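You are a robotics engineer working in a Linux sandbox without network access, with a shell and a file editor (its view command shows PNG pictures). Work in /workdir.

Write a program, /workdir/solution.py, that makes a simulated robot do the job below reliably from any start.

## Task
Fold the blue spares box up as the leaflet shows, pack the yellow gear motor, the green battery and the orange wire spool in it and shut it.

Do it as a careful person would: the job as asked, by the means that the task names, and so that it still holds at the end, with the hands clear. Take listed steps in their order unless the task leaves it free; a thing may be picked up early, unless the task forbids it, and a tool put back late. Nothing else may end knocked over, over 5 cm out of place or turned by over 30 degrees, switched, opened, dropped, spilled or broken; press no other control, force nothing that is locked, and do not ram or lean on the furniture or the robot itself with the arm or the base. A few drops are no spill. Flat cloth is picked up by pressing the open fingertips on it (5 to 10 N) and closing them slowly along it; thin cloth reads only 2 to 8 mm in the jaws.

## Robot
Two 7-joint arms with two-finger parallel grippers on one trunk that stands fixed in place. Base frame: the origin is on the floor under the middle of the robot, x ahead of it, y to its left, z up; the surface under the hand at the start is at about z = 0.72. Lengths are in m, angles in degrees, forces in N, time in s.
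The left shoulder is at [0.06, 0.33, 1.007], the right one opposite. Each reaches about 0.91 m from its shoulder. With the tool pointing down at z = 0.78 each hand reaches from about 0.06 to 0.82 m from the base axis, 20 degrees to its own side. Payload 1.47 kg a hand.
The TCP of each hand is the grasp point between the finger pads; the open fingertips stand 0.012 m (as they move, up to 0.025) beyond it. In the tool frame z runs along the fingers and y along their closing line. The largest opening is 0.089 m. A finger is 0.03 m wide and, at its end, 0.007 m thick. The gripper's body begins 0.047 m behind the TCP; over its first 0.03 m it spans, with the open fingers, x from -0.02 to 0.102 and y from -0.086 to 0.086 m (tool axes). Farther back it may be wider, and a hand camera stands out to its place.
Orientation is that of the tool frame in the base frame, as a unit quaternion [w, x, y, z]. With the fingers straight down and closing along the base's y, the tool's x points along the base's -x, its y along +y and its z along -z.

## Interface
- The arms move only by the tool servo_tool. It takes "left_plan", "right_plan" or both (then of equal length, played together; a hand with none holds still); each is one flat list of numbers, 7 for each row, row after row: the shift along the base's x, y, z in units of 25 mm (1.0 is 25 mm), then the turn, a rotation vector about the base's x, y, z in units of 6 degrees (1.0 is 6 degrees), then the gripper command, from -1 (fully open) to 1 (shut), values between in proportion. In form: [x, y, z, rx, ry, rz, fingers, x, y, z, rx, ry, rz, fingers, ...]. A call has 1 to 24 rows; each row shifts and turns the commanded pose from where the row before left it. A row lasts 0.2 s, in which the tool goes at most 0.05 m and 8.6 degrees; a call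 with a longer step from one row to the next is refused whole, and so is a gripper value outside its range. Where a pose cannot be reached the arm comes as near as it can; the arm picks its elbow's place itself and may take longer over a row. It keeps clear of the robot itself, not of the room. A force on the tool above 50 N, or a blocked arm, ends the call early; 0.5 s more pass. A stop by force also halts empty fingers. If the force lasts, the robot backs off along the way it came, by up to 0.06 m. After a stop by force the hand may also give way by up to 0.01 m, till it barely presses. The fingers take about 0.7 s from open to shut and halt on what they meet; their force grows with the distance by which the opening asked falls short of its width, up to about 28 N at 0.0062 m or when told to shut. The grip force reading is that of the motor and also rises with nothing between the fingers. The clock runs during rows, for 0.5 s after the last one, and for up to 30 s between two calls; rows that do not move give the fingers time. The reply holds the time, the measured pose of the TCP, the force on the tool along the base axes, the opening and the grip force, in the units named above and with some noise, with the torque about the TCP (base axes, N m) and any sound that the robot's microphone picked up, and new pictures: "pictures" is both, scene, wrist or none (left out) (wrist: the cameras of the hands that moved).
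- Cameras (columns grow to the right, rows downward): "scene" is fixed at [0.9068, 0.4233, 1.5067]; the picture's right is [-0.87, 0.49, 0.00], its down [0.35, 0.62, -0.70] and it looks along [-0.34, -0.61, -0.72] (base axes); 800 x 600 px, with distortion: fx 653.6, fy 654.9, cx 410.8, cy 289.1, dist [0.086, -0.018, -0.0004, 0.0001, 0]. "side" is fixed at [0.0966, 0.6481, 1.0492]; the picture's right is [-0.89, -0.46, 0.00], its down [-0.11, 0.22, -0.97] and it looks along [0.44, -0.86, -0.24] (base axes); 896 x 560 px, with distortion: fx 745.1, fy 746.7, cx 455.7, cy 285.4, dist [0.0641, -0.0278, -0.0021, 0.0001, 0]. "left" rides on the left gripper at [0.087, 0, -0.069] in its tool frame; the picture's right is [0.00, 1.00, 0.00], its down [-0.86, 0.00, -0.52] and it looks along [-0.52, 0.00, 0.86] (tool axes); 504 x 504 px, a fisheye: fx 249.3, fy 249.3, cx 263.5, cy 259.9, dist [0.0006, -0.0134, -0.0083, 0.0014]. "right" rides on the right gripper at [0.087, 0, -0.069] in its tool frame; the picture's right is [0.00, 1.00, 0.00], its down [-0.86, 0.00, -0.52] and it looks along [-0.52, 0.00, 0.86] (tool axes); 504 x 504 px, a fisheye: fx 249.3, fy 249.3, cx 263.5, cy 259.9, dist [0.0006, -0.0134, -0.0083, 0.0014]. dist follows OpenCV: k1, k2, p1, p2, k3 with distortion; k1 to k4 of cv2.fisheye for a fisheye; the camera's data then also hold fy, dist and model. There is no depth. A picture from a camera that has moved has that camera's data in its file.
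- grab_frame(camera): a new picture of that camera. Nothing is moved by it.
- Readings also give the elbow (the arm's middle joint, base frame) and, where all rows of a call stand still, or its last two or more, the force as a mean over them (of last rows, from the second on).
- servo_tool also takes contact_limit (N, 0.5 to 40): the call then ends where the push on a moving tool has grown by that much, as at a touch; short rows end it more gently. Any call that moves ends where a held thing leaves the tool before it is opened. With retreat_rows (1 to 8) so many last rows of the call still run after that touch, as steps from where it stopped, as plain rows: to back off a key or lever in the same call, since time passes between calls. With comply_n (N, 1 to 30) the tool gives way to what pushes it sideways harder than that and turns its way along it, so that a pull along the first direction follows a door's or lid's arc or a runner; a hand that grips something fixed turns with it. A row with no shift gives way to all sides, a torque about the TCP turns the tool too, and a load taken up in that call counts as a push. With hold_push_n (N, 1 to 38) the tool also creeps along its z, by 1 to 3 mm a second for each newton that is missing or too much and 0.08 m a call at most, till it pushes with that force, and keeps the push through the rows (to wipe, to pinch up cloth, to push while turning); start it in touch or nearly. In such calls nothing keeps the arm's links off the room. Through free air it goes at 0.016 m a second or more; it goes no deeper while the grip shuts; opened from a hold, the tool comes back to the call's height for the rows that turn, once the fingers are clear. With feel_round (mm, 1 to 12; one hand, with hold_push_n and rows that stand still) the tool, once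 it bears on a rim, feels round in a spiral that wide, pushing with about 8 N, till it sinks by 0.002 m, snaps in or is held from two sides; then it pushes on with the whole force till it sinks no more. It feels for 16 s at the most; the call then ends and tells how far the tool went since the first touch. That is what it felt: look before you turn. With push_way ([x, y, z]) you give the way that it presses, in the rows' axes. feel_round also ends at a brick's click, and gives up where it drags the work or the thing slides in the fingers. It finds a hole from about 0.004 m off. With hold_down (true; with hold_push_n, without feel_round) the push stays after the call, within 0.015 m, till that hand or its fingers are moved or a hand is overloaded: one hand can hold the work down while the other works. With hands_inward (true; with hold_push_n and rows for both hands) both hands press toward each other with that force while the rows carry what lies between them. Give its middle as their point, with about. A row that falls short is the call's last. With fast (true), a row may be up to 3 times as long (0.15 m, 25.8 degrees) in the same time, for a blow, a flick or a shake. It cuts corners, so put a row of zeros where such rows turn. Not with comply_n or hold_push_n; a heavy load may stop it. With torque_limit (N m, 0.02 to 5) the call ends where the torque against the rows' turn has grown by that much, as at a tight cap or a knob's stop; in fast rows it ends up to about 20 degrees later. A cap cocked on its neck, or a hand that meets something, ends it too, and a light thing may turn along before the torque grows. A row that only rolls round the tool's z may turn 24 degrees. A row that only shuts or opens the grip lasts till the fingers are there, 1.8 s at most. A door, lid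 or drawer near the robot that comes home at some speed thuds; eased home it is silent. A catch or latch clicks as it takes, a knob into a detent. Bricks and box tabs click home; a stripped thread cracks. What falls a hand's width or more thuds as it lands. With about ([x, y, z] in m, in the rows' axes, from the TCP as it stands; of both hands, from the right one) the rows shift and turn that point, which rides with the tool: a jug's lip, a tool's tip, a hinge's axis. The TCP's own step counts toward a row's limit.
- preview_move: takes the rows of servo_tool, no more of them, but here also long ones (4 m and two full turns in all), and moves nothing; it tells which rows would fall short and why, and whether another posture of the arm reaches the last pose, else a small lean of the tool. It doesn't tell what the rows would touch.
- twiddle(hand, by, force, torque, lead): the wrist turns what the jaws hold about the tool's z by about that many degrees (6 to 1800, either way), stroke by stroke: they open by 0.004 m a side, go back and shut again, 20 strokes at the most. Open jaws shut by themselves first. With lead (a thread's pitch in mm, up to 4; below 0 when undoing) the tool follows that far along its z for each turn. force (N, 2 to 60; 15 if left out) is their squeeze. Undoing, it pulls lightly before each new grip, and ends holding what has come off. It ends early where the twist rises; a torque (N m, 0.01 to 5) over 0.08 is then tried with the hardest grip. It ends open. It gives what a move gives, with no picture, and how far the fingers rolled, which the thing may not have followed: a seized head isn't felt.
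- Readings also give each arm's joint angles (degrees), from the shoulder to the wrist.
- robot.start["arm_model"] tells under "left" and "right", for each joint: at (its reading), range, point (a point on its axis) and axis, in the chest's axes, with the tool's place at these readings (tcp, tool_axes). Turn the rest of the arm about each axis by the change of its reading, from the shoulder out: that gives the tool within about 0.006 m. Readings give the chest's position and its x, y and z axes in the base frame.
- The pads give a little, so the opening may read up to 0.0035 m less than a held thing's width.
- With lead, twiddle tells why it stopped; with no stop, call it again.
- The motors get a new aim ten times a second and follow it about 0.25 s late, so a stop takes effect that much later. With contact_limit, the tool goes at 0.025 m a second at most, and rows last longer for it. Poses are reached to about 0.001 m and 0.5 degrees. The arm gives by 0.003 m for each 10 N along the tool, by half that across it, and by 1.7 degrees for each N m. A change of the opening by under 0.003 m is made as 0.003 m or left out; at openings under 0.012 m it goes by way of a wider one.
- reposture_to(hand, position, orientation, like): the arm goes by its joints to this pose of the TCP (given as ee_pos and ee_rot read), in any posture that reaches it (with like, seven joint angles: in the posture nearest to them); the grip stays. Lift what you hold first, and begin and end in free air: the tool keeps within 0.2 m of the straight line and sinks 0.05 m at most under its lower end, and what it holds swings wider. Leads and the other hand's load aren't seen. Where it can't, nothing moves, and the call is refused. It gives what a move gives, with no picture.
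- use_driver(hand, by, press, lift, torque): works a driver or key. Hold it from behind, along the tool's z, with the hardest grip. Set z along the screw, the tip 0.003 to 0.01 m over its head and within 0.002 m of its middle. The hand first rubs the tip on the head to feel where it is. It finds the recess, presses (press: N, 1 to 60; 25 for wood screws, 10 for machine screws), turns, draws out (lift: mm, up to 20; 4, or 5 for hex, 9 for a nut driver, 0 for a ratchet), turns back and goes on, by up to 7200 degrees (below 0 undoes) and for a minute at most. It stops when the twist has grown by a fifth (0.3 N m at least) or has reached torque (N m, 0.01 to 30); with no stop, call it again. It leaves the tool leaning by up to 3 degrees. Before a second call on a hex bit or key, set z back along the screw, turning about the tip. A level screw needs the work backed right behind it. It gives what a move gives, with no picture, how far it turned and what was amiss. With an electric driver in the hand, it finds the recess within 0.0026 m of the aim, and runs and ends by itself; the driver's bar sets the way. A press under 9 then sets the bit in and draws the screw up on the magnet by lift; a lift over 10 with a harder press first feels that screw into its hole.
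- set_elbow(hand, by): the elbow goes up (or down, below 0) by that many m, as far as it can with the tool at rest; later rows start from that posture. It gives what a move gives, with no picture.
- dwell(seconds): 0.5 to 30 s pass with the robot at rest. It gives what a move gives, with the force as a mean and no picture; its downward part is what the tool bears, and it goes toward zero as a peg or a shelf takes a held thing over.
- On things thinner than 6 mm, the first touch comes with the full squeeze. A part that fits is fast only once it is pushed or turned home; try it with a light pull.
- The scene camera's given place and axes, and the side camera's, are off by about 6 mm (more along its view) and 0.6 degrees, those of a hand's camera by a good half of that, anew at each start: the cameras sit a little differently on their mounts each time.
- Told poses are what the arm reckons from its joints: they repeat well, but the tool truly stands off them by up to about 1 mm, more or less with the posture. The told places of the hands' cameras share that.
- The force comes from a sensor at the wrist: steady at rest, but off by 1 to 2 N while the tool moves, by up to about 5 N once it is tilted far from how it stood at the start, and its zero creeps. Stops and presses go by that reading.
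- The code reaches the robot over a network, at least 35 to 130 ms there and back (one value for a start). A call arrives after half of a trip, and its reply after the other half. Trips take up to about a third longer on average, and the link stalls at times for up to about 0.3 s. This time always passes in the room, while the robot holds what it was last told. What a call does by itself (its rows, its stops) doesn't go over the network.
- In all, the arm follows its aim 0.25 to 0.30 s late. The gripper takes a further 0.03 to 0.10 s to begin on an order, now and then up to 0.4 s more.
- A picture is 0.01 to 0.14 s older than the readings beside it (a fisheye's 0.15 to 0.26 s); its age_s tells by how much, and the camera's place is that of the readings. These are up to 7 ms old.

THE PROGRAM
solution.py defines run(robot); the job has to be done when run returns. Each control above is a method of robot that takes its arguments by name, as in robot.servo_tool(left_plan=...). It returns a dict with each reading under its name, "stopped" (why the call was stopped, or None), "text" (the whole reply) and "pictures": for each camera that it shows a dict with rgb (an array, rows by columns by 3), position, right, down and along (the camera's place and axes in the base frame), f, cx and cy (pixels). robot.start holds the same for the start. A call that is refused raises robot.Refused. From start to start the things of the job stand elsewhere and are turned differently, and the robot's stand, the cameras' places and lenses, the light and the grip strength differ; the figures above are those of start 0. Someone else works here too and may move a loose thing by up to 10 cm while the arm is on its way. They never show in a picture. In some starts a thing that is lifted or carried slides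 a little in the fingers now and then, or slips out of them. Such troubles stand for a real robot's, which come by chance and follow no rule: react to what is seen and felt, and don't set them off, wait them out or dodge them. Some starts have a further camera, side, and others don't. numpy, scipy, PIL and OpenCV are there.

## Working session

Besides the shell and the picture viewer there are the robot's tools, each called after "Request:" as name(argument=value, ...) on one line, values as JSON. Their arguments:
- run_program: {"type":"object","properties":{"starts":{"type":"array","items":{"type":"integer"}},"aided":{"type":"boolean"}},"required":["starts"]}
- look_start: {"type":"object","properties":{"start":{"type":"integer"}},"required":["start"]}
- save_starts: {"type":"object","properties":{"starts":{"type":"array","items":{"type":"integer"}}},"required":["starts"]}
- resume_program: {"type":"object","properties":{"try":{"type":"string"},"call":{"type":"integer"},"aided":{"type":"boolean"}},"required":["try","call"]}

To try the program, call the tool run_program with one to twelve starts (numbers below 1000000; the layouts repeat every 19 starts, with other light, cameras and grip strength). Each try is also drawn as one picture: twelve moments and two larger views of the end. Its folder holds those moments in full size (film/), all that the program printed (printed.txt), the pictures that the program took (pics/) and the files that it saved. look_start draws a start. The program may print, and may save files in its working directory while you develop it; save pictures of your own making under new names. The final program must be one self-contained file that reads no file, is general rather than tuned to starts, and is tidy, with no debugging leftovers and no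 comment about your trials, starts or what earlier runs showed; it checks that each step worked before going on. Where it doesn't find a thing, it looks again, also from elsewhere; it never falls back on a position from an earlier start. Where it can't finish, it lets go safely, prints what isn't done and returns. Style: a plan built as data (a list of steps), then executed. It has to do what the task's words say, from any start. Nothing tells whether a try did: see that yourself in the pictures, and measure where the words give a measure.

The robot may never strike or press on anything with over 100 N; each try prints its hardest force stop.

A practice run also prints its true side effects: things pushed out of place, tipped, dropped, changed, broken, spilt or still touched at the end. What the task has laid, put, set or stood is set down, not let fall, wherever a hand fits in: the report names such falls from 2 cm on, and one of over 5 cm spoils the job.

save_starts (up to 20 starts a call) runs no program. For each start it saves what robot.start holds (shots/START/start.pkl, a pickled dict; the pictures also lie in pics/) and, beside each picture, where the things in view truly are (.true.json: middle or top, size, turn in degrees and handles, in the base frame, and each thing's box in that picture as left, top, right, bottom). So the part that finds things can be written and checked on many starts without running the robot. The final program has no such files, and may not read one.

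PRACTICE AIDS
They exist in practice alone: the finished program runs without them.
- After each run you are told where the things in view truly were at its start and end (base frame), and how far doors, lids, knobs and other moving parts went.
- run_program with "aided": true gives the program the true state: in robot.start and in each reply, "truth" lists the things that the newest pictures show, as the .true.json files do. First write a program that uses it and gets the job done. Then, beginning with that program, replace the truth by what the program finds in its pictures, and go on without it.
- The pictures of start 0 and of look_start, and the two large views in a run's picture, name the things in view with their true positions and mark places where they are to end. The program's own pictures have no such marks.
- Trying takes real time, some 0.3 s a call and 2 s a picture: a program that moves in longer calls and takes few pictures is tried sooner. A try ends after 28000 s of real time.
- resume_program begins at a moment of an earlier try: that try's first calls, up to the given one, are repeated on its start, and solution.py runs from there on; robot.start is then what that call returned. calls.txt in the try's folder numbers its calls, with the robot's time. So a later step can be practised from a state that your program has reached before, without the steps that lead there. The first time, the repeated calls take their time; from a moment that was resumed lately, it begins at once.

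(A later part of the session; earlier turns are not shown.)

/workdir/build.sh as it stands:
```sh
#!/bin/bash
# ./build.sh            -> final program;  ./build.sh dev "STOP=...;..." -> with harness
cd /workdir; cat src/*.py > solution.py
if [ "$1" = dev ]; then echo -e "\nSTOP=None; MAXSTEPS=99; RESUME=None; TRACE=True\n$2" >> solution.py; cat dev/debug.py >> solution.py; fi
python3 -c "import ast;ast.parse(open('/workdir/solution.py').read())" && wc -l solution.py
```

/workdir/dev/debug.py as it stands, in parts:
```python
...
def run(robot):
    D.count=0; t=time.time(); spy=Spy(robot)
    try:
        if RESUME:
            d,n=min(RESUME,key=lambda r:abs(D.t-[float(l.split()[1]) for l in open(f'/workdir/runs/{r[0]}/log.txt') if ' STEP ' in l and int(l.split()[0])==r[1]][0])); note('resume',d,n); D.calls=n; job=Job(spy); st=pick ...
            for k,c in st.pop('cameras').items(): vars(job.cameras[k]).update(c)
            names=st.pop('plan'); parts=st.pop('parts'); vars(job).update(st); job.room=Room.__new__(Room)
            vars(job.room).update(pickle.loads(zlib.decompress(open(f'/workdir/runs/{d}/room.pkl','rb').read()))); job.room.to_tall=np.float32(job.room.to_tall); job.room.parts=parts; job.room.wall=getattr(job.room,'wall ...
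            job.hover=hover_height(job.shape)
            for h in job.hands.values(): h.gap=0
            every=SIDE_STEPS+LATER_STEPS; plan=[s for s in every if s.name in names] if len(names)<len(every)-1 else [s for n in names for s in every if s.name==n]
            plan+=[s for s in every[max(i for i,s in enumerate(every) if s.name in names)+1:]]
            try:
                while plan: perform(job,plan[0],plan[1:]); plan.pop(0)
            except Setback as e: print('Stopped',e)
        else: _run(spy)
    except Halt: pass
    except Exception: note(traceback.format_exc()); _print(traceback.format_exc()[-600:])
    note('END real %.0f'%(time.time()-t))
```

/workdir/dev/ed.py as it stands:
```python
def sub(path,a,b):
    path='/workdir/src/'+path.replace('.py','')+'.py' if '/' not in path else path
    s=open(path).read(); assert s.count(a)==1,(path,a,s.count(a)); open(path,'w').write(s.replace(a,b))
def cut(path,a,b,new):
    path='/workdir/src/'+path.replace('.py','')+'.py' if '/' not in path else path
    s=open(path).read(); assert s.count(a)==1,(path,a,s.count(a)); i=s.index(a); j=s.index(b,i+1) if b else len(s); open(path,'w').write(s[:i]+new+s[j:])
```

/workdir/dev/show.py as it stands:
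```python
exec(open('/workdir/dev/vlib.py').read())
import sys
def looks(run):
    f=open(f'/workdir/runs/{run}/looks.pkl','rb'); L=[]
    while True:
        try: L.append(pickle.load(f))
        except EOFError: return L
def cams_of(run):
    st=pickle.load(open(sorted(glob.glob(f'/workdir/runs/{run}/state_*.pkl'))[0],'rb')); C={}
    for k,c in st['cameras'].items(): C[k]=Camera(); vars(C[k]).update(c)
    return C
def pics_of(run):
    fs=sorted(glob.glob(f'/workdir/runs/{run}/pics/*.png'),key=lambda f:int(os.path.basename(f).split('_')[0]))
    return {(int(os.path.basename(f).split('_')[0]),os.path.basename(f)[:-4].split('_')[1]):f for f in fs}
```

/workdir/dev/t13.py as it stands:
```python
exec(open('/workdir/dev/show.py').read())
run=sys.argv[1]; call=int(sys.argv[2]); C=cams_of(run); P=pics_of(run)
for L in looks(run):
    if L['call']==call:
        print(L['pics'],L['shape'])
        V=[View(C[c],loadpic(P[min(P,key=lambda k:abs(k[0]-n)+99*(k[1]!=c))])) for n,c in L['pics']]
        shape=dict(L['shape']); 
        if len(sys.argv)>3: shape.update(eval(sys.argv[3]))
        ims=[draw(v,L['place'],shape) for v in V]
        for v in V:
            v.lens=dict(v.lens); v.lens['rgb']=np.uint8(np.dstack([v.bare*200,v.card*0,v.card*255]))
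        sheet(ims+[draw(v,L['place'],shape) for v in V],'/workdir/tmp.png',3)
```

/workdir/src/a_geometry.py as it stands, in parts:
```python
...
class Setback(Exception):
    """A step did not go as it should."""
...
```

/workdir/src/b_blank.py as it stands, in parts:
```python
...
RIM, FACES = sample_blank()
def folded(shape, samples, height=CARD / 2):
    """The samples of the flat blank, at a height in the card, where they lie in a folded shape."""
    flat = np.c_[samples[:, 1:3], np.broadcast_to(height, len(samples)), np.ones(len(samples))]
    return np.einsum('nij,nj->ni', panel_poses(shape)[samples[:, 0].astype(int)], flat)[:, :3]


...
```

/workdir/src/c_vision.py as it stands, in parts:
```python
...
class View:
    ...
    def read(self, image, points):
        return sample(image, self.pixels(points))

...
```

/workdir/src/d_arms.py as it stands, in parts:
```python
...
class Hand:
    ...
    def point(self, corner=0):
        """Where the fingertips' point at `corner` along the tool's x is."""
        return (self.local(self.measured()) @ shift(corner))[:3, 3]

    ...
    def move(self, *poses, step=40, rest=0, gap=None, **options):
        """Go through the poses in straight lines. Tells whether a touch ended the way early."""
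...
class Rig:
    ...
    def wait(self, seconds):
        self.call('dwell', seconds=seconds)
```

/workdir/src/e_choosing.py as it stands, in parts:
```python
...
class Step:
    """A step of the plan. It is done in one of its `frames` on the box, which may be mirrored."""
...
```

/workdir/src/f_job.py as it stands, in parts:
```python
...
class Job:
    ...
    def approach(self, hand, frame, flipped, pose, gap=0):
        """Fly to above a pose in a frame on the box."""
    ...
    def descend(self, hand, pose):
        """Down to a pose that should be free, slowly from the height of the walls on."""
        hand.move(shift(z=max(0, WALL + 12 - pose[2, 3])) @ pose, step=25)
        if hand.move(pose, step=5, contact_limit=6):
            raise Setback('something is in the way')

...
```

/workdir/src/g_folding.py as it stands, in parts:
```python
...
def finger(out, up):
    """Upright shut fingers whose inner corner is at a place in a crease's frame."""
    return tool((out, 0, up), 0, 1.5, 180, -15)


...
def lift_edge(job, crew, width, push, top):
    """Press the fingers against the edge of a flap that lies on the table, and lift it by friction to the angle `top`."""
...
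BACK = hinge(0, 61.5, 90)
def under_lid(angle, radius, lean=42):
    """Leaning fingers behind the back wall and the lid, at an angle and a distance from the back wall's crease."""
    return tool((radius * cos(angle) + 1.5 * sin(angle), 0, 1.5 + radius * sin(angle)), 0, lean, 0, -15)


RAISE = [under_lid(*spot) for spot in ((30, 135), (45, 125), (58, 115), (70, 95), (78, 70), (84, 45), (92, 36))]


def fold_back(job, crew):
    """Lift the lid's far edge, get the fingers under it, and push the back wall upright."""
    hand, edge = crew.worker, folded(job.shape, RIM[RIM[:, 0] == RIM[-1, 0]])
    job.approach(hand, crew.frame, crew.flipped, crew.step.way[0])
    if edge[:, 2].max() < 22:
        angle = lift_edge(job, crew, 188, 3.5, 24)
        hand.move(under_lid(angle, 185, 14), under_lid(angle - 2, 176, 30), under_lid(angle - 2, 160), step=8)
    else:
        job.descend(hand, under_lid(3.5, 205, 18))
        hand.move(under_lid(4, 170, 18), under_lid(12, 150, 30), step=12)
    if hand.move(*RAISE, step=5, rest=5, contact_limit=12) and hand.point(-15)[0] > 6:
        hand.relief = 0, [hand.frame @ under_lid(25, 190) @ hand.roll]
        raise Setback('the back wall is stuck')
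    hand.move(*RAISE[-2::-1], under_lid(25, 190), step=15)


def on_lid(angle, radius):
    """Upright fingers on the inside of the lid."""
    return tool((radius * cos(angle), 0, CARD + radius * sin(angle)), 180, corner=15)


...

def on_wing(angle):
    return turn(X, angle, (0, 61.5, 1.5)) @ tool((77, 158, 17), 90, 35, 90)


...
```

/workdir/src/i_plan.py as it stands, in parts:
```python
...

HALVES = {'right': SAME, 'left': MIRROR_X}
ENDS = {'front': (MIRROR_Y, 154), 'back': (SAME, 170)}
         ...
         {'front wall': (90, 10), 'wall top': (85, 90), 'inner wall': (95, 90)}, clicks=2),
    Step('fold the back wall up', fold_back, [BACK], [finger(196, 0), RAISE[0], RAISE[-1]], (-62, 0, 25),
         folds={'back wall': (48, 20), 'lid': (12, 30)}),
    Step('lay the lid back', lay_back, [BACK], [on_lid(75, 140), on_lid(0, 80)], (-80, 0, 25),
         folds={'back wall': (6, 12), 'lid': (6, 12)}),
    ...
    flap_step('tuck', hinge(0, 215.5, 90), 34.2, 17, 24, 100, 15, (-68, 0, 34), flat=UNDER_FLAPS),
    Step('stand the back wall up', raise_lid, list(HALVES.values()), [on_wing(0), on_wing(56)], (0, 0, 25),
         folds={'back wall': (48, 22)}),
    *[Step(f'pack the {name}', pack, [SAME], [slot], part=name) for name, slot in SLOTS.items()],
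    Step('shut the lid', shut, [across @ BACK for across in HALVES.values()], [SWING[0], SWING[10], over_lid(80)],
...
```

```bash
cd /workdir; ls runs | tail -3; cat runs/053*/log.txt | cut -c1-250
```

```text
052_start5
052_start8
053_start12
   0   842 resume 052_start12 483
 483   842 STEP fold the right wing
 486   848   over left [ 1.2 -0.9  0.1] err[ 1.1 -3.1  0.2  0.1] [130  12] [ 10  15   0 120  35  57 144]
 493   859   crew right   merit [0.8] hold F [ 0.3  0.  33.7]
 496   864   over right [0. 0. 0.] err[ 1.2 -4.8  0.2 -0.1] [110 105] [  51   14    2  117    0   48 -148]
 523   915   look [ 414.4  281.   720.2 -158.5] err[-0.5  0.2  0.2 -0.1] [565  42] RS 95/90 RFE 113/90 RBE 89/89? LS 94/90 LFE 97/90 LBE 84/90? FW 93/89 WT 89/82 IW 90/96 BW 8/9? lid 6/6 RW 97/92
 523   915 STEP fold the left wing
 526   919   over right [-0.3 -1.5  0.1] err[-0.7 -1.5  0.2  0. ] [123   7] [ 57  29   1 100 -39  53  16]
 533   931   crew left  mirror merit [1.] hold F [ 1.3  0.6 31.7]
 536   934   over left [0. 0. 0.] err[-0.8 -3.9  0.2 -0. ] [101 100] [ 17  23  -1 105   0  49  38]
 564   984   look [ 413.9  281.   720.2 -158.7] err[-0.3 -0.   0.2 -0.4] [540  43] RS 95/90? RFE 113/90 RBE 89/89? LS 94/90 LFE 97/90 LBE 84/90 FW 93/89 WT 89/82 IW 90/96 BW 9/10? lid 6/7 RW 97/92 LW 97/93?
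 564   984 STEP fold the tuck
 567   991   over left [ 2.4 -2.7  0.4] err[ 2.  -2.8  0.2  0.2] [116   3] [  9  10   1 126  35  56 143]
 574  1003   crew right   merit [1.] hold F [ 0.6 -0.9 34.2]
 577  1007   over right [-1.4  3.3 -0.1] err[ 0.7 -2.   0.2  0.2] [115   0] [ 39  27   0  99  -1  53 108]
 606  1058   look [ 413.6  281.4  720.2 -158.5] err[-0.3 -0.1  0.2 -0.1] [546  34] RS 95/90 RFE 113/90 RBE 89/89? LS 94/90 LFE 97/90 LBE 84/90? FW 93/89 WT 89/82 IW 90/96 BW 8/10? lid 10/7 RW 97/92 LW 97/93? tuck 69/61
 606  1058 STEP stand the back wall up
 609  1063   over right [-1.1 -0.3  0.1] err[-1.4 -0.4  0.2  0. ] [175  14] [  61   39    2   86  -37   36 -111]
 616  1075   crew left flip mirror merit [0.8] hold F [ 0.4  1.1 23.6]
 619  1081   over left [ 2.4 -3.6  0.8] err[ 2.1 -2.7  0.2  0.8] [170  15] [ 28  31  -1  91 -17  78 145]
 637  1115   look [ 414.1  282.3  720.2 -158.7] err[-0.2 -0.4  0.2 -0.4] [573  37] RS 95/90? RFE 113/90 RBE 89/89? LS 94/90 LFE 97/90 LBE 84/90? FW 93/89 WT 89/83 IW 90/96 BW 14/16? lid 12/10 RW 97/92 LW 97/91 tuck 69/61
 637  1115 PRINT stand the back wall up: the back wall stands at 14 degrees
 637  1115   slide ((1, 'left', 0), 22, array([534.1, 162.3, 720.2,   6.3]), array([1., 1., 1., 1., 1.])) 5.2s
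 641  1125   over left [ 4.7 -1.3 -0.2] err[ 4.2 -1.5  0.2 -0.3] [194  17] [  0  -1   2 132   0  48 -66]
 654  1150   look [533.5 162.5 720.2   6.6] err[-0.4 -0.4  0.2 -0.3] [732   2] RS 95/90? RFE 113/90 RBE 89/89? LS 94/90 LFE 97/90 LBE 84/90? FW 93/89 WT 89/83 IW 90/96 BW 12/16? lid 15/9 RW 97/92 LW 97/91 tuck 69/61
 657  1156   over right [0.5 0.2 0. ] err[ 0.2  0.   0.2 -0.2] [177   4] [40 36  0 87 36 44 99]
 664  1167   crew left   merit [1.] hold F [-2.2 -1.  26.5]
 667  1172   over left [-1.8 -0.7  0.3] err[-3.  -1.8  0.2  0.6] [149  17] [-10  17   1 110  28  56  71]
 685  1205   look [533.6 164.7 720.2   8. ] err[-0.  -0.1  0.2 -0.2] [780   1] RS 95/90? RFE 113/90 RBE 89/89? LS 94/90 LFE 97/90 LBE 84/90? FW 93/89 WT 89/83 IW 90/96 BW 12/16? lid 16/10 RW 97/91 LW 97/91 tuck 69/61
 685  1205 PRINT stand the back wall up: the back wall stands at 12 degrees
 688  1210   over right [ 0.5 -0.2 -0. ] err[ 0.5 -0.3  0.2 -0.1] [175   6] [40 36  0 86 36 46 98]
 695  1221   crew left  mirror merit [1.] hold F [ 0.5  0.3 25.1]
 698  1226   over left [ 2.6 -0.3 -0.3] err[ 2.  -1.4  0.2 -0.5] [175  10] [ -8 -10   0 144  30  50  68]
 716  1258   look [535.  165.4 720.2   7.2] err[0.2 0.5 0.2 0.3] [716   2] RS 95/90? RFE 113/90 RBE 89/89? LS 94/90 LFE 97/90 LBE 84/90? FW 93/89 WT 89/83 IW 90/96 BW 11/17? lid 18/10 RW 97/91 LW 97/91 tuck 69/61
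 716  1258 PRINT stand the back wall up: the back wall stands at 11 degrees
 719  1264   over right [ 1.5 -2.5  0.1] err[ 1.7 -2.5  0.2  0.1] [165   6] [  48   33    2   91  -36   37 -110]
 726  1275   crew left flip  merit [1.] hold F [ 0.9 -0.9 22.6]
 729  1278   over left [-3.7  1.6  0.2] err[-3.1 -2.2  0.2  0.5] [199  16] [  -8   17    0  110   29   56 -108]
 747  1311   look [534.4 167.  720.2   8.3] err[ 0.1  0.1  0.2 -0.1] [752   3] RS 95/90? RFE 113/90 RBE 89/89? LS 94/90 LFE 97/90 LBE 84/90? FW 93/89 WT 89/83 IW 90/96 BW 11/16? lid 17/10 RW 97/91 LW 97/91 tuck 69/61
 747  1311 PRINT stand the back wall up: the back wall stands at 11 degrees
 747  1311 PRINT Stopped the back wall stands at 11 degrees
 747  1311 END real 781
```

```bash
cd /workdir; awk '$1>=616 && $1<=636' runs/053_start12/trace.txt; awk '$1>=664 && $1<=680' runs/053_start12/trace.txt; ls runs/053_start12/film; cat dev/e17.py; grep -n "def \|^#" dev/prim2.py
```

```text
616 1074.9 r 4 c-[27.9 -0.9 17.8] c+[ 2.3 -1.2  2.2] F[ 0.4  1.1 23.6] g0.0 
618 1081.0 l 2 c-[ 76.5 141.7 128.3] c+[ 76.6 168.5 114.6] F[-0.4  0.2  0.1] g24.0 
620 1082.6 l 3 c-[ 77.4 141.7  63. ] c+[ 77.2 168.5  49.6] F[0.2 0.2 0.5] g24.0 
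621 1084.4 l 6 c-[ 77.3 141.3  37.3] c+[ 77.2 168.1  23.9] F[-0.   0.4  0.2] g24.0 
622 1086.4 l 5 c-[ 77.4 141.5  36.6] c+[ 77.2 168.3  23.2] F[0.5 0.1 0.3] g2.7 
623 1089.5 l 12 c-[77.  89.1 82.6] c+[ 76.8 117.1  93.4] F[ 1.1 -1.  -7.1] g2.7 
625 1097.3 l 3 c-[77.3 99.4 78.8] c+[ 77.1 128.6  85.7] F[ 0.3 -2.1 -4.6] g3.3 
626 1099.6 l 3 c-[531.5 193.9 805.6] c+[520.6 221.  798.6] F[ 0.2  0.1 -0.3] g24.0 
627 1101.2 l 5 c-[527.1 205.1 855.1] c+[515.9 232.1 848.3] F[ 0.1 -0.  -0.1] g24.0 
628 1102.6 l 4 c-[527.3 205.2 923.7] c+[516.2 232.2 916.9] F[ 0.2 -0.   0. ] g24.0 
629 1103.7 r 2 c-[440.2 293.4 738. ] c+[416.1 284.  722.7] F[-2.  -4.2 13.6] g0.0 
630 1105.9 r 8 c-[438.7 291.5 917. ] c+[414.6 282.1 902. ] F[ 0.  0. -0.] g0.0 
632 1110.8 r 2 c-[438.8 291.2 928.1] c+[414.7 281.8 913.1] F[-0.2  0.3  0.1] g0.0 
664 1167.0 r 4 c-[ 1.6 27.9 17.7] c+[1.9 2.2 2.3] F[-2.2 -1.  26.5] g0.0 
666 1171.5 l 2 c-[ 76.7 138.6 145.5] c+[ 76.7 166.2 133.5] F[0.3 0.1 0.4] g24.0 
668 1173.2 l 4 c-[ 77.2 139.7  61.6] c+[ 77.3 167.3  49.9] F[ 0.  0. -0.] g24.0 
669 1174.7 l 4 c-[ 76.8 139.1  41.5] c+[ 76.8 166.7  29.8] F[ 0.  0. -0.] g24.0 
670 1176.7 l 5 c-[ 79.  139.3  43.5] c+[ 79.1 166.9  31.8] F[3.  0.3 0.1] g3.3 
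671 1179.8 l 12 c-[77.3 90.2 83.7] c+[ 77.3 118.2  94.6] F[ 1.4  1.1 -1.7] g2.7 
673 1187.6 l 3 c-[ 77.1 100.6  80.2] c+[ 77.1 129.8  87.1] F[0.2 2.5 1.2] g3.3 
674 1189.1 l 3 c-[596.4 270.4 800.6] c+[592.8 299.4 807.4] F[-0.2  0.2  0.1] g24.0 
675 1190.7 l 5 c-[597.6 259.5 848.5] c+[594.2 288.5 855.3] F[-0.2 -0.3 -0. ] g24.0 
676 1192.9 l 4 c-[598. 260. 919.] c+[594.4 289.  925.8] F[ 0.   0.1 -0.2] g24.0 
677 1193.9 r 2 c-[531.3 191.6 737.7] c+[534.4 165.9 722.7] F[-4.1 -2.8 14.1] g0.0 
678 1196.2 r 8 c-[530.8 189.  921.3] c+[533.9 163.2 906.4] F[-0.2  0.2  0.4] g0.0 
680 1201.1 r 2 c-[530.4 189.2 929.6] c+[533.5 163.4 914.7] F[0.  0.4 0.2] g0.0 
00_0s.png
01_54s.png
02_93s.png
03_159s.png
04_252s.png
05_392s.png
06_539s.png
07_740s.png
08_915s.png
09_1058s.png
10_1150s.png
11_1311s.png
K=('back wall','lid','left lid wing','right lid wing','lid flap','left back ear','right back ear')
def run(robot):
    s=Job(robot); B=s.B; h='left'; s.look('0')
    RH=B.O(0,(0,-1),35)
    s.turn('right',(None,RH,1.0)); s.turn(h,(None,B.O(90),1.0))
    s.hold('right',(0,-8),RH,n=25); sayr(s,'hold')
    ear(s,h,-1,1,top=150,a0=45); s.look('ear'); s.up(h,0.05)
    R0=B.O(90,(0,1),45); G=24
    s.turn(h,(None,R0,gcmd(G/1000)))
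    def W(a,g):
        Q=rot([1,0,0],a); p=np.array([0,61.5,1.5])+Q@(np.array([-75,158,17])-[0,61.5,1.5]); R=B.R@Q@B.R.T@R0
        return (B.W(p,R,3)[0],R,gcmd(g/1000))
    s.over(h,W(0,G),60); s.go(h,W(0,G),wait=1); sayr(s,'at',h); s.go(h,W(0,0),wait=5); sayr(s,'grip',h); s.look('')
    for a in range(10,91,10):
        s.go(h,W(a-5,0),W(a,0),wait=2); sayr(s,a,h)
        if a in(20,50,90): s.look('')
    s.r.dwell(seconds=7); s.go(h,*[W(a,0) for a in range(85,50,-5)],wait=2); sayr(s,'back',h); s.look('')
    s.go(h,W(55,G),wait=4); s.go(h,(s.b.cmd[h][0]-s.b.cmd[h][1][:,2]*0.07,None,None)); s.up(h,0.05); off(s,'right',0.1); s.look('rel',('scene','side'))
1:def lift2(s,h,hinge,n,r,top,d0,d1,looks=()):
4:    def at():
7:    def F():
24:def brief(s,tag,keys=('front wall','wall top','inner wall'),cam='scene'):
28:def sayr(s,tag,h='right'):
32:def relook(s,tag): s.look(tag); s.B=Box(s.b)
33:def side(s,sx,goal=147.5):
39:    def ang():
49:def ear(s,h,sx,sy,top=152,rho=30,a0=-32):
52:    def W(a,off=0,z=9):
60:def front(s):
68:def square(s,h,sx):
72:def off(s,h,dz=0.08): s.up(h,dz); s.go(h,(None,None,None),wait=1); s.b.cmd[h]=(s.b.pose(h)[0],s.b.cmd[h][1])
73:def flap(s,h,hinge,n,r,goal,d,xy,RH,rho=24):
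78:    def ang():
88:def brief(s,tag,keys,cam='scene'):
91:def pinchraise(s,h='left',sx=-1,top=60):
94:    def W(a,g):
100:def shut(s,h='left',yr=-51.5,start=(170,30,123,33,25),back=82):
118:def shut2(s,h='left',start=(170,30,123,33,25),S=62):
127:    def W(a):
```

View /workdir/runs/053_start12/film.png

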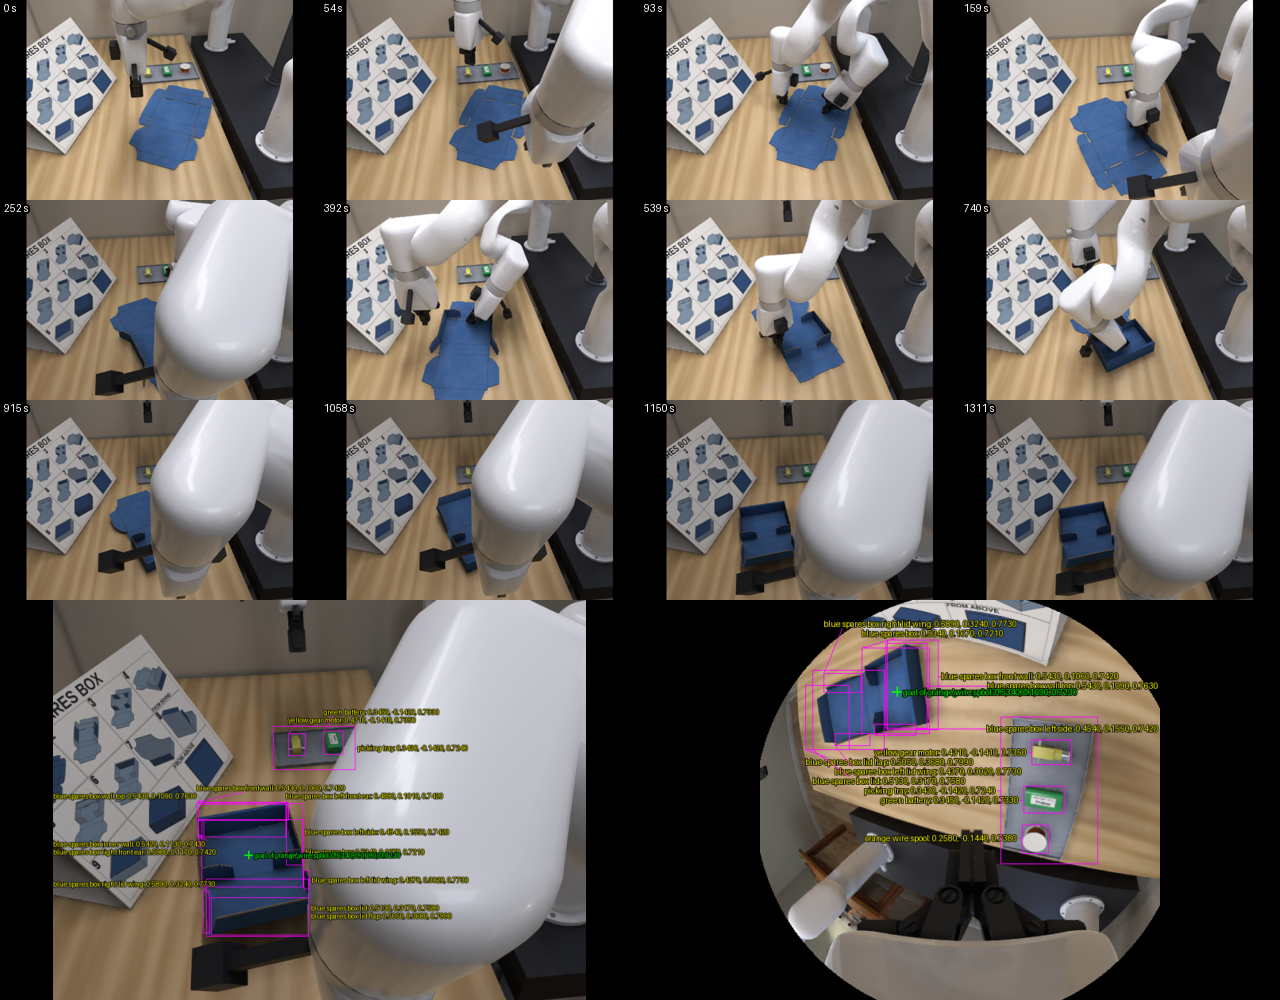

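```bash
cd /workdir && python3 - <<'E'
exec(open('/workdir/dev/ed.py').read())
cut('g_folding',"\n\ndef on_wing(",None,"")
cut('g_folding',"RAISE = [","def on_lid(",'''RAISE = [under_lid(*spot) for spot in ((30, 135), (45, 125), (58, 115), (70, 95), (78, 70), (84, 45), (92, 36))]


def fold_back(job, crew):
    """Get the fingers under the lid, lifting its far edge if that lies low, and push the back wall upright."""
    hand, tuck = crew.worker, folded(job.shape, RIM[RIM[:, 0] == RIM[-1, 0]])
    job.approach(hand, crew.frame, crew.flipped, crew.step.way[0])
    if tuck[:, 2].max() < 28:
        angle = lift_edge(job, crew, 188, 3.5, 24)
        hand.move(under_lid(angle, 185, 14), under_lid(angle - 2, 176, 30), under_lid(angle - 2, 160), step=8)
    else:
        job.descend(hand, under_lid(5.5, 200, 35))
        hand.move(under_lid(8, 140, 35), step=12)
    hand.relief = 0, [hand.frame @ pose @ hand.roll for pose in (RAISE[2], under_lid(25, 190))]
    if hand.move(*RAISE, step=5, contact_limit=12) and hand.point(-15)[0] > 6:
        raise Setback('the back wall is stuck')
    job.rig.wait(4)
    hand.move(*RAISE[-2:2:-1], step=10)


''')
cut('i_plan',"    Step('fold the back wall up'","    Step('lay the lid back'","    back_step('fold the back wall up'),\n")
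cut('i_plan',"    Step('stand the back wall up'","    *[Step(f'pack","    back_step('stand the back wall up again'),\n")
sub('i_plan',"HALVES = {",'''def back_step(name):
    return Step(name, fold_back, [BACK], [finger(196, 0), under_lid(5.5, 200, 35), RAISE[0], RAISE[-1]], (-62, 0, 25),
                folds={'back wall': (48, 20), 'lid': (15, 30)})


HALVES = {''')
sub('/workdir/dev/debug.py',"if s.name in names] if","if s.name in names or s.name[:-6] in names] if")
E
./build.sh dev "RESUME=[('052_start12',483)]"; python3 dev/t13.py 053_start12 496; ls runs/053_start12/pics | head -20
```

```text
1505 solution.py
[(486, 'left'), (496, 'right')] {'right side': np.float64(94.626959851668), 'right front ear': np.float64(112.76801913255875), 'right back ear': np.float64(88.78747151430336), 'left side': np.float64(93.81054674589137), 'left front ear': np.float64(97.05186349495926), 'left back ear': np.float64(84.07534455558634), 'front wall': np.float64(92.83842025744309), 'wall top': np.float64(89.02627526163731), 'inner wall': np.float64(90.0), 'back wall': 0, 'lid': 0}
536_right.json
536_right.png
539_left.json
539_left.png
549_right.json
549_right.png
575_scene.json
575_scene.png
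576_left.json
576_left.png
577_right.json
577_right.png
580_right.json
580_right.png
590_left.json
590_left.png
617_scene.json
617_scene.png
618_left.json
618_left.png
```

Request:
resume_program(try="runs/052_start12", call=483, aided=true)

```text
start 12: the program ran to its end; ended at 1759 s after 493 calls; force stops 0; side effects: none; picture: runs/054_start12/film.png
truly, at the start (base frame, m): blue spares box middle [0.339, 0.117, 0.721], turned -24.0 degrees; yellow gear motor middle [0.431, -0.141, 0.735], turned -179.0 degrees; blue spares box inside top [0.339, 0.119, 0.723], turned -24.0 degrees; green battery middle [0.345, -0.142, 0.733], turned 91.0 degrees; orange wire spool middle [0.258, -0.144, 0.738], turned 91.0 degrees; blue spares box right lid wing middle [0.489, 0.227, 0.721], turned to 0.0 degrees (shut 90.0, open 0.0); blue spares box lid middle [0.405, 0.262, 0.721], turned to -0.0 degrees (shut 90.0, open 0.0); blue spares box right back ear middle [0.465, 0.15, 0.721], turned to 0.0 degrees (shut 90.0, open 0.0); blue spares box lid flap middle [0.435, 0.328, 0.721], turned to 0.0 degrees (shut 90.0, open 0.0); blue spares box back wall middle [0.373, 0.192, 0.721], turned to -0.0 degrees (shut 90.0, open 0.0); blue spares box left lid wing middle [0.322, 0.303, 0.721], turned to 0.0 degrees (shut 90.0, open 0.0); blue spares box right side middle [0.432, 0.075, 0.721], turned to 0.0 degrees (shut 90.0, open 0.0); blue spares box left back ear middle [0.28, 0.234, 0.721], turned to 0.0 degrees (shut 90.0, open 0.0); blue spares box left side middle [0.246, 0.16, 0.721], turned to 0.0 degrees (shut 90.0, open 0.0); blue spares box right front ear middle [0.397, -0.001, 0.721], turned to -0.0 degrees (shut 90.0, open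 0.0); box leaflet middle [0.735, 0.043, 0.853], turned -110.0 degrees
truly, at the end (base frame, m): blue spares box middle [0.559, 0.138, 0.721], turned -3.0 degrees; yellow gear motor middle [0.508, 0.141, 0.734], turned 175.0 degrees; blue spares box inside top [0.559, 0.14, 0.723], turned -3.0 degrees; green battery middle [0.61, 0.143, 0.732], turned 87.0 degrees; orange wire spool middle [0.554, 0.15, 0.737], turned 86.0 degrees; picking tray middle [0.343, -0.142, 0.724], turned 91.0 degrees; blue spares box lid flap middle [0.564, 0.248, 0.873], turned to 59.4 degrees (shut 90.0, open 0.0); blue spares box left lid wing middle [0.483, 0.234, 0.814], turned to 75.9 degrees (shut 90.0, open 0.0); blue spares box lid middle [0.564, 0.243, 0.807], turned to 23.7 degrees (shut 90.0, open 0.0); blue spares box left front ear middle [0.499, 0.083, 0.743], turned to 89.7 degrees (shut 90.0, open 0.0); blue spares box wall top middle [0.556, 0.08, 0.763], turned to 83.2 degrees (shut 90.0, open 0.0); blue spares box front wall middle [0.555, 0.077, 0.742], turned to 89.3 degrees (shut 90.0, open 0.0); blue spares box inner wall middle [0.556, 0.084, 0.743], turned to 95.7 degrees (shut 90.0, open 0.0); blue spares box left side middle [0.477, 0.143, 0.742], turned to 88.6 degrees (shut 90.0, open 0.0); blue spares box right lid wing middle [0.64, 0.225, 0.814], turned to 91.7 degrees (shut 90.0, open 0.0); blue spares box left back ear middle [0.503, 0.199, 0.742], turned to 90.1 degrees (shut 90.0, open 0.0)
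truly, parts that move: blue spares box right lid wing turns from 90 (shut) to 0 (open) degrees: 0 at the start, 0 to 154.8 on the way, 91.7 at the end; blue spares box lid turns from 90 (shut) to 0 (open) degrees: -0 at the start, -0 to 44.8 on the way, 23.7 at the end; blue spares box right back ear turns from 90 (shut) to 0 (open) degrees: 0 at the start, 0 to 92.3 on the way, 89.6 at the end; blue spares box lid flap turns from 90 (shut) to 0 (open) degrees: 0 at the start, 0 to 103.2 on the way, 59.4 at the end; blue spares box back wall turns from 90 (shut) to 0 (open) degrees: -0 at the start, -0 to 90.7 on the way, 49.6 at the end; blue spares box left lid wing turns from 90 (shut) to 0 (open) degrees: 0 at the start, 0 to 158.2 on the way, 75.9 at the end; blue spares box right side turns from 90 (shut) to 0 (open) degrees: 0 at the start, 0 to 90.4 on the way, 90.1 at the end; blue spares box left back ear turns from 90 (shut) to 0 (open) degrees: 0 at the start, 0 to 90.2 on the way, 90.1 at the end
stand the back wall up again: the back wall is stuck
stand the back wall up again: the back wall is stuck
pack the orange wire spool: the orange wire spool does not lie in its place
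pack the orange wire spool: the orange wire spool does not lie in its place
shut the lid: the wings do not go in
shut the lid: the wings do not go in
shut the lid: the wings do not go in
shut the lid: the wings do not go in
Stopped the wings do not go in
```

```bash
cd /workdir; cat runs/054*/log.txt | sed 's/RS .* IW [0-9/?]*//' | cut -c1-250
```

```text
   0   842 resume 052_start12 483
 483   842 STEP fold the right wing
 486   848   over left [ 1.3 -1.   0.1] err[ 1.2 -3.2  0.2  0.1] [130  11] [ 10  15   0 120  35  57 144]
 493   859   crew right   merit [0.8] hold F [ 0.6  1.4 33.4]
 496   864   over right [ 0. -0. -0.] err[ 1.6 -4.9  0.2 -0. ] [114 106] [  49   14    4  117    0   48 -147]
 523   915   look [ 414.4  281.3  720.2 -158.5] err[-0.6 -0.2  0.2 -0.2] [574  40]  BW 9/9? lid 6/6 RW 97/92
 523   915 STEP fold the left wing
 526   920   over right [-0.1 -1.1  0.1] err[-0.5 -1.5  0.2  0. ] [123   6] [ 57  29   0 100 -39  52  17]
 533   932   crew left  mirror merit [1.] hold F [ 1.4  0.  31.1]
 536   936   over left [ 0. -0.  0.] err[-0.7 -3.9  0.2  0. ] [100  95] [ 18  23  -1 105   0  50  38]
 565   985   look [ 414.1  281.1  720.2 -158.7] err[-0.5  0.   0.2 -0.3] [540  40]  BW 9/9? lid 7/7 RW 97/92 LW 97/94
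 565   985 STEP fold the tuck
 568   992   over left [ 2.4 -3.   0.4] err[ 1.9 -2.8  0.2  0.1] [108   4] [  9  10   0 126  35  56 143]
 575  1003   crew right   merit [1.] hold F [ 1.6 -0.1 34. ]
 578  1008   over right [-1.3  3.6 -0. ] err[ 0.8 -2.   0.2  0.2] [113   1] [ 40  27  -2  98   0  53 107]
 607  1058   look [ 413.8  281.7  720.2 -158.5] err[-0.3 -0.4  0.2 -0.1] [571  40]  BW 8/10? lid 9/7 RW 97/92 LW 97/94 tuck 69/60
 607  1058 STEP stand the back wall up again
 610  1064   over left [2.6 0.1 0.4] err[ 2.2 -0.3  0.2  0.3] [137   4] [  4  11  -4 121  11  76 105]
 617  1075   crew right flip  merit [0.9] hold F [ 0.2 -0.9 25.6]
 620  1079   over right [-2.2 -1.3 -0.1] err[ 0.3 -1.8  0.2  0.1] [104   8] [ 36  26   2  98  -3  55 -71]
 635  1111   look [ 414.3  281.4  720.2 -158.5] err[-0.5 -0.1  0.2 -0. ] [548  40]  BW 19/20? lid 13/12 RW 97/92 LW 97/94 tuck 69/60
 635  1111 PRINT stand the back wall up again: the back wall is stuck
 635  1111   slide ((1, 'left', 0), 20, array([534.3, 161.4, 720.2,  -8.5]), array([1. , 0.9, 0.9, 1. , 0.8])) 4.2s
 639  1123   over left [ 4.5 -2.  -0.4] err[ 4.1 -2.   0.2 -0.5] [194  17] [  0  -2   2 131   0  50 -65]
 652  1146   look [533.9 162.1 720.2  -8. ] err[0.1 0.1 0.2 0.4] [755   4]  BW 18/19? lid 13/11 RW 97/92 LW 97/94 tuck 69/60
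 655  1152   over right [ 1.7 -1.9 -0.2] err[ 1.8 -1.9  0.2  0.2] [172   6] [ 51  36   2  85 -37  48 -97]
 662  1164   crew left   merit [1.] hold F [-0.9 -0.1 22.8]
 665  1168   over left [-1.2  2.4 -0.1] err[ 0.4 -0.5  0.2  0. ] [107   5] [ -9  14   0 111  -1  53  72]
 681  1204   look [534.5 162.6 720.2  -8.2] err[ 0.3 -0.2  0.2  0.4] [551   8]  BW 36/35? lid 11/12 RW 97/92 LW 97/85 tuck 69/60
 681  1204 PRINT stand the back wall up again: the back wall is stuck
 684  1211   over right [ 1.6 -3.4 -0.1] err[ 1.9 -3.7  0.2  0.2] [167   5] [ 50  34   3  82 -35  53 -99]
 691  1223   crew left flip  merit [1.] hold F [-0.4 -0.9 22. ]
 694  1226   over left [-1.6  4.3 -0.1] err[-0.3 -0.5  0.2  0. ] [110   8] [ -11   12    1  108   -2   59 -107]
 712  1268   look [534.9 163.6 720.2  -8.2] err[ 0.3 -0.1  0.2  0.6] [500  12]  BW 58/42? lid -13/12 RW 97/92 LW 97/81 tuck 69/60
 712  1268 STEP pack the yellow gear motor
 712  1268   crew right   merit [0.9] hold F 
 737  1310   look [535.1 163.8 720.2  -8.1] err[0.5 0.1 0.2 0.6] [500  13]  BW 58/42? lid -12/12 RW 97/92 LW 97/81 tuck 69/60
 740  1313 STEP pack the green battery
 740  1313   crew left   merit [0.9] hold F 
 766  1361   look [534.8 163.9 720.2  -8.2] err[0.2 0.1 0.2 0.6] [494  12]  BW 58/42? lid -12/12 RW 97/92 LW 97/81 tuck 69/60
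 769  1365 STEP pack the orange wire spool
 769  1365   crew left   merit [1.] hold F 
 795  1412   look [534.9 163.7 720.2  -8.2] err[ 0.3 -0.   0.2  0.6] [501  14]  BW 58/42? lid -12/12 RW 97/92 LW 97/81 tuck 69/60
 798  1416 PRINT pack the orange wire spool: the orange wire spool does not lie in its place
 798  1416   crew left   merit [1.] hold F 
 823  1458   look [534.8 163.8 720.2  -8.2] err[0.1 0.  0.2 0.6] [496  12]  BW 58/42? lid -12/12 RW 97/92 LW 97/81 tuck 69/60
 826  1461 PRINT pack the orange wire spool: the orange wire spool does not lie in its place
 826  1461   slide ((0, 'left', 0), 2, array([534.8, 163.8, 720.2,   6.8]), array([1., 1.])) 2.6s
 830  1472   over left [-4.   4.4 -0.3] err[-3.8  4.1  0.2  0.2] [209  41] [18 23  0 91  0 65 99]
 842  1490   look [534.9 159.6 720.2   7.1] err[-0.2 -0.4  0.2 -0.1] [475   6]  BW 57/41? lid -11/12 RW 97/92 LW 97/81 tuck 69/60
 842  1490   crew left flip  merit [1.] hold F 
 869  1538   look [534.8 159.6 720.2   7.1] err[-0.3 -0.4  0.2 -0.1] [478   6]  BW 57/41? lid -11/12 RW 97/92 LW 97/81 tuck 69/60
 872  1543 STEP shut the lid
 872  1543   crew left  mirror merit [1.] hold F 
 875  1550   over right [ 0.4 -0.1 -0.2] err[ 0.1 -0.6  0.2 -0.3] [179   3] [ 32  20   1 101  35  49  94]
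 882  1560   over left [ 0.  0. -0.] err[-0.5 -0.6  0.2  0. ] [14  8] [-24  10  -1 113  34  72  55]
 898  1596   look [541.4 154.7 720.2   3. ] err[-0.3  0.   0.2 -0.2] [449  21]  BW 56/48? lid 10/21 RW 97/92 LW 97/76 tuck 74/60
 898  1596 PRINT shut the lid: the wings do not go in
 898  1596   crew left  mirror merit [1.] hold F 
 901  1603   over right [ 0.5 -0.5 -0.1] err[ 0.2 -0.4  0.2 -0.2] [207   4] [ 32  18   1 103  35  47  98]
 908  1614   over left [0.4 4.7 0.8] err[-0.   3.6  0.2  0.7] [35 13] [-24  14   0 105  33  76  55]
 924  1649   look [547.1 149.8 720.2  -0.2] err[-0.6  0.1  0.2  0.1] [461  19]  BW 51/49? lid 20/23 RW 97/92 LW 97/76 tuck 70/60
 924  1649 PRINT shut the lid: the wings do not go in
 924  1649   crew left   merit [0.9] hold F 
 927  1656   over right [ 1.5 -0.2  0. ] err[ 0.9 -0.1  0.2  0.2] [212   2] [ 30  24   0  94  33  49 101]
 934  1666   over left [0.2 1.5 0.7] err[0.6 0.6 0.2 0.8] [38 22] [-21  12  -2 108  32  78  52]
 950  1702   look [551.8 143.2 720.2   1.1] err[-1.  -0.5  0.2 -0.1] [431  25]  BW 49/50? lid 22/23 RW 97/92 LW 97/76 tuck 68/60
 950  1702 PRINT shut the lid: the wings do not go in
 950  1702   slide None 3.1s
 950  1702   crew left  mirror merit [1.] hold F 
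 953  1712   over right [ 1.2  0.1 -0.1] err[ 0.2 -0.3  0.2 -0.1] [202   2] [ 31  18   1 103  34  47  99]
 960  1722   over left [2.  0.4 1.8] err[2.2 0.2 0.2 1.8] [54 14] [-19  18  -3  99  34  78  56]
 976  1758   look [557.8 138.4 720.2  -2.7] err[-1.  -0.   0.2  0.3] [396  32]  BW 51/50? lid 21/24 RW 97/92 LW 97/76 tuck 69/59
 976  1758 PRINT shut the lid: the wings do not go in
 976  1758 PRINT Stopped the wings do not go in
 976  1758 END real 1574
```

```bash
cd /workdir; for r in "617 630" "662 676" "691 706" "875 893"; do set -- $r; awk -v a=$1 -v b=$2 '$1>=a && $1<=b' runs/054_start12/trace.txt; echo; done
```

```text
617 1075.2 l 4 c-[-47.1   0.8   3. ] c+[-77.1   0.6   3. ] F[ 0.2 -0.9 25.6] g0.0 
619 1078.8 r 2 c-[196.3   0.5 119.7] c+[226.3   0.5 120.5] F[ 0.3  0.4 -0.4] g0.0 
621 1080.7 r 5 c-[198.7  -0.4  65.9] c+[223.2  -0.3  48.7] F[ 0.4 -0.2 -1.9] g0.0 
622 1083.1 r 9 c-[199.   -0.3  21.2] c+[223.6  -0.3   4. ] F[ 0.8 -0.8 -1.7] g0.0 
623 1084.9 r 6 c-[139.2  -0.3  21.5] c+[163.7  -0.3   4.3] F[ 1.2 -0.3 -1.9] g0.0 
624 1090.4 r 24 c-[62.6  0.3 99.9] c+[85.   0.2 79.9] F[ 1.4 -0.3 -2.7] g0.0 
625 1093.8 r 21 c-[23.1  2.9 69.9] c+[45.5  2.7 50. ] F[ 3.6 -0.4 -2. ] g0.0 STOP
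626 1098.0 r 17 c-[507.4  44.3 783.3] c+[499.3  65.1 803.3] F[-0.  -0.8 -2.2] g0.0 
627 1099.8 r 6 c-[508.   44.1 913.9] c+[499.6  64.8 933.9] F[ 0.3 -0.9 -2.6] g0.0 
628 1100.8 l 2 c-[416.3 267.2 725. ] c+[404.9 295.  724.8] F[-0.   0.3  1.1] g0.0 
629 1103.0 l 8 c-[417.2 267.  924. ] c+[405.8 294.8 923.9] F[ 0.3 -0.2  0.1] g0.0 

662 1163.8 r 4 c-[-61.9 -26.1  17.6] c+[-61.6  -0.4   2.3] F[-0.9 -0.1 22.8] g0.0 
664 1168.5 l 2 c-[195.6   0.1 150.2] c+[225.6   0.1 151. ] F[ 0.2 -0.1  0. ] g0.0 
666 1170.5 l 5 c-[199.7   0.2  65. ] c+[224.3   0.1  47.8] F[ 0.4 -0.  -0.3] g0.0 
667 1173.0 l 9 c-[198.7  -0.2  20.3] c+[223.3  -0.3   3.1] F[ 0.6 -0.2 -0. ] g0.0 
668 1174.8 l 6 c-[139.1   0.1  21.6] c+[163.7   0.    4.4] F[ 0.6 -0.2 -0.2] g0.0 
669 1180.4 l 24 c-[61.2 -0.2 99.3] c+[83.4 -0.3 79.2] F[ 1.1 -0.6 -0.3] g0.0 
670 1185.5 l 21 c-[ 6.4 -0.5 41.7] c+[28.7 -0.5 21.6] F[ 4.5 -1.1  0.4] g0.0 STOP
671 1190.3 l 20 c-[568.8 391.1 803.2] c+[572.2 413.1 783.1] F[ 0.5  0.3 -0.4] g0.0 
672 1192.3 l 6 c-[568.7 391.  933.1] c+[572.1 413.1 913.1] F[ 0.5  0.4 -0.1] g0.0 
673 1193.3 r 2 c-[561.3 155.9 737.6] c+[535.6 159.7 722.7] F[-3.9 -3.3 12.2] g0.0 
674 1195.7 r 8 c-[560.8 155.1 922.8] c+[535.1 158.7 907.9] F[-0.2 -0.4 -0.1] g0.0 
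676 1199.4 r 2 c-[560.8 155.9 931.1] c+[535.1 159.5 916.2] F[-0.3  0.4  0.2] g0.0 

691 1223.3 r 4 c-[-61.6 -27.2  18. ] c+[-61.2  -1.6   2.5] F[-0.4 -0.9 22. ] g0.0 
693 1226.4 l 2 c-[195.9   0.7 183.7] c+[225.9   0.8 184.6] F[0.3 0.3 0.4] g0.0 
695 1228.6 l 6 c-[199.4  -0.   64.2] c+[223.8  -0.1  46.9] F[ 0.6 -0.2 -0.5] g0.0 
696 1231.0 l 9 c-[199.6   0.3  20.1] c+[224.1   0.2   2.7] F[ 0.3 -0.5 -0.2] g0.0 
697 1232.9 l 6 c-[139.5   0.5  21. ] c+[164.    0.5   3.7] F[ 0.4 -0.4 -0.6] g0.0 
698 1238.5 l 24 c-[61.6 -0.  99.1] c+[83.8 -0.1 79. ] F[ 1.  -0.5 -0.4] g0.0 
699 1243.5 l 21 c-[ 5.  -0.4 42.2] c+[27.3 -0.5 22.1] F[ 4.  -0.8  0.4] g0.0 STOP
701 1251.0 l 7 c-[32.9  0.  90.7] c+[55.1  0.  70.5] F[ 0.7 -0.4 -0.4] g0.0 
702 1254.6 l 15 c-[571.6 415.5 781.1] c+[568.4 393.5 801.3] F[ 0.5  0.3 -0.3] g0.0 
703 1256.4 l 6 c-[571.2 415.  914.1] c+[568.  393.  934.3] F[ 0.5  0.5 -0.4] g0.0 
704 1257.5 r 2 c-[562.5 155.3 737.9] c+[536.9 159.3 722.8] F[-1.9 -3.1 10.8] g0.0 
705 1259.7 r 8 c-[561.6 153.7 923. ] c+[535.9 157.6 908. ] F[ 0.5  0.1 -0.2] g0.0 

876 1552.3 r 6 c-[-119.8  -22.4   63.8] c+[-145.8  -22.4   48.9] F[0.  0.2 0.2] g0.0 
877 1553.3 r 2 c-[-120.3  -21.7   56.4] c+[-146.3  -21.6   41.5] F[-0.1 -0.   0.5] g0.0 
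878 1555.6 r 9 c-[-120.1  -22.    45.3] c+[-146.   -22.    30.4] F[-0.5  0.   0.8] g0.0 STOP
879 1556.6 r 2 c-[-119.7  -21.9   45.3] c+[-145.6  -21.8   30.3] F[-1.6 -1.9  5.2] g0.0 
881 1560.2 l 2 c-[172.6  21.5 201.3] c+[197.2  21.5 184.2] F[0.1 0.5 0.2] g0.0 
883 1562.4 l 6 c-[172.9  22.5  65.3] c+[197.5  22.5  48.1] F[0.  0.1 0.3] g0.0 
884 1564.4 l 7 c-[172.6  22.5  32.6] c+[197.2  22.5  15.4] F[0.2 0.2 0.2] g0.0 
885 1569.6 l 23 c-[  1.8  22.6 106.5] c+[26.4 22.6 89.4] F[ 0.9 -0.1 -0.2] g0.0 
886 1573.1 l 14 c-[-35.   22.6  94.5] c+[-7.8 22.7 81.7] F[1.8 0.1 0.7] g0.0 
887 1575.3 l 12 c-[-47.4  25.8  88.6] c+[-19.5  25.8  77.7] F[ 1.6 -0.6  1.8] g0.0 STOP
888 1580.8 l 24 c-[537.8 318.5 798.3] c+[534.8 343.  781.3] F[-0.1 -0.4  0. ] g0.0 
889 1583.4 l 9 c-[528.9 394.5 751.3] c+[525.9 419.  734.3] F[ 0.  -0.1  0. ] g0.0 
890 1585.5 l 7 c-[529.  394.6 921. ] c+[526.  419.1 904. ] F[-0.1 -0.1 -0.1] g0.0 
891 1587.2 r 5 c-[526.3  57.1 784.9] c+[529.4  31.4 769.8] F[-0.6 -0.   0.4] g0.0 
892 1589.1 r 6 c-[526.7  57.1 920.3] c+[529.8  31.3 905.3] F[-0.2 -0.2  0.1] g0.0 
```

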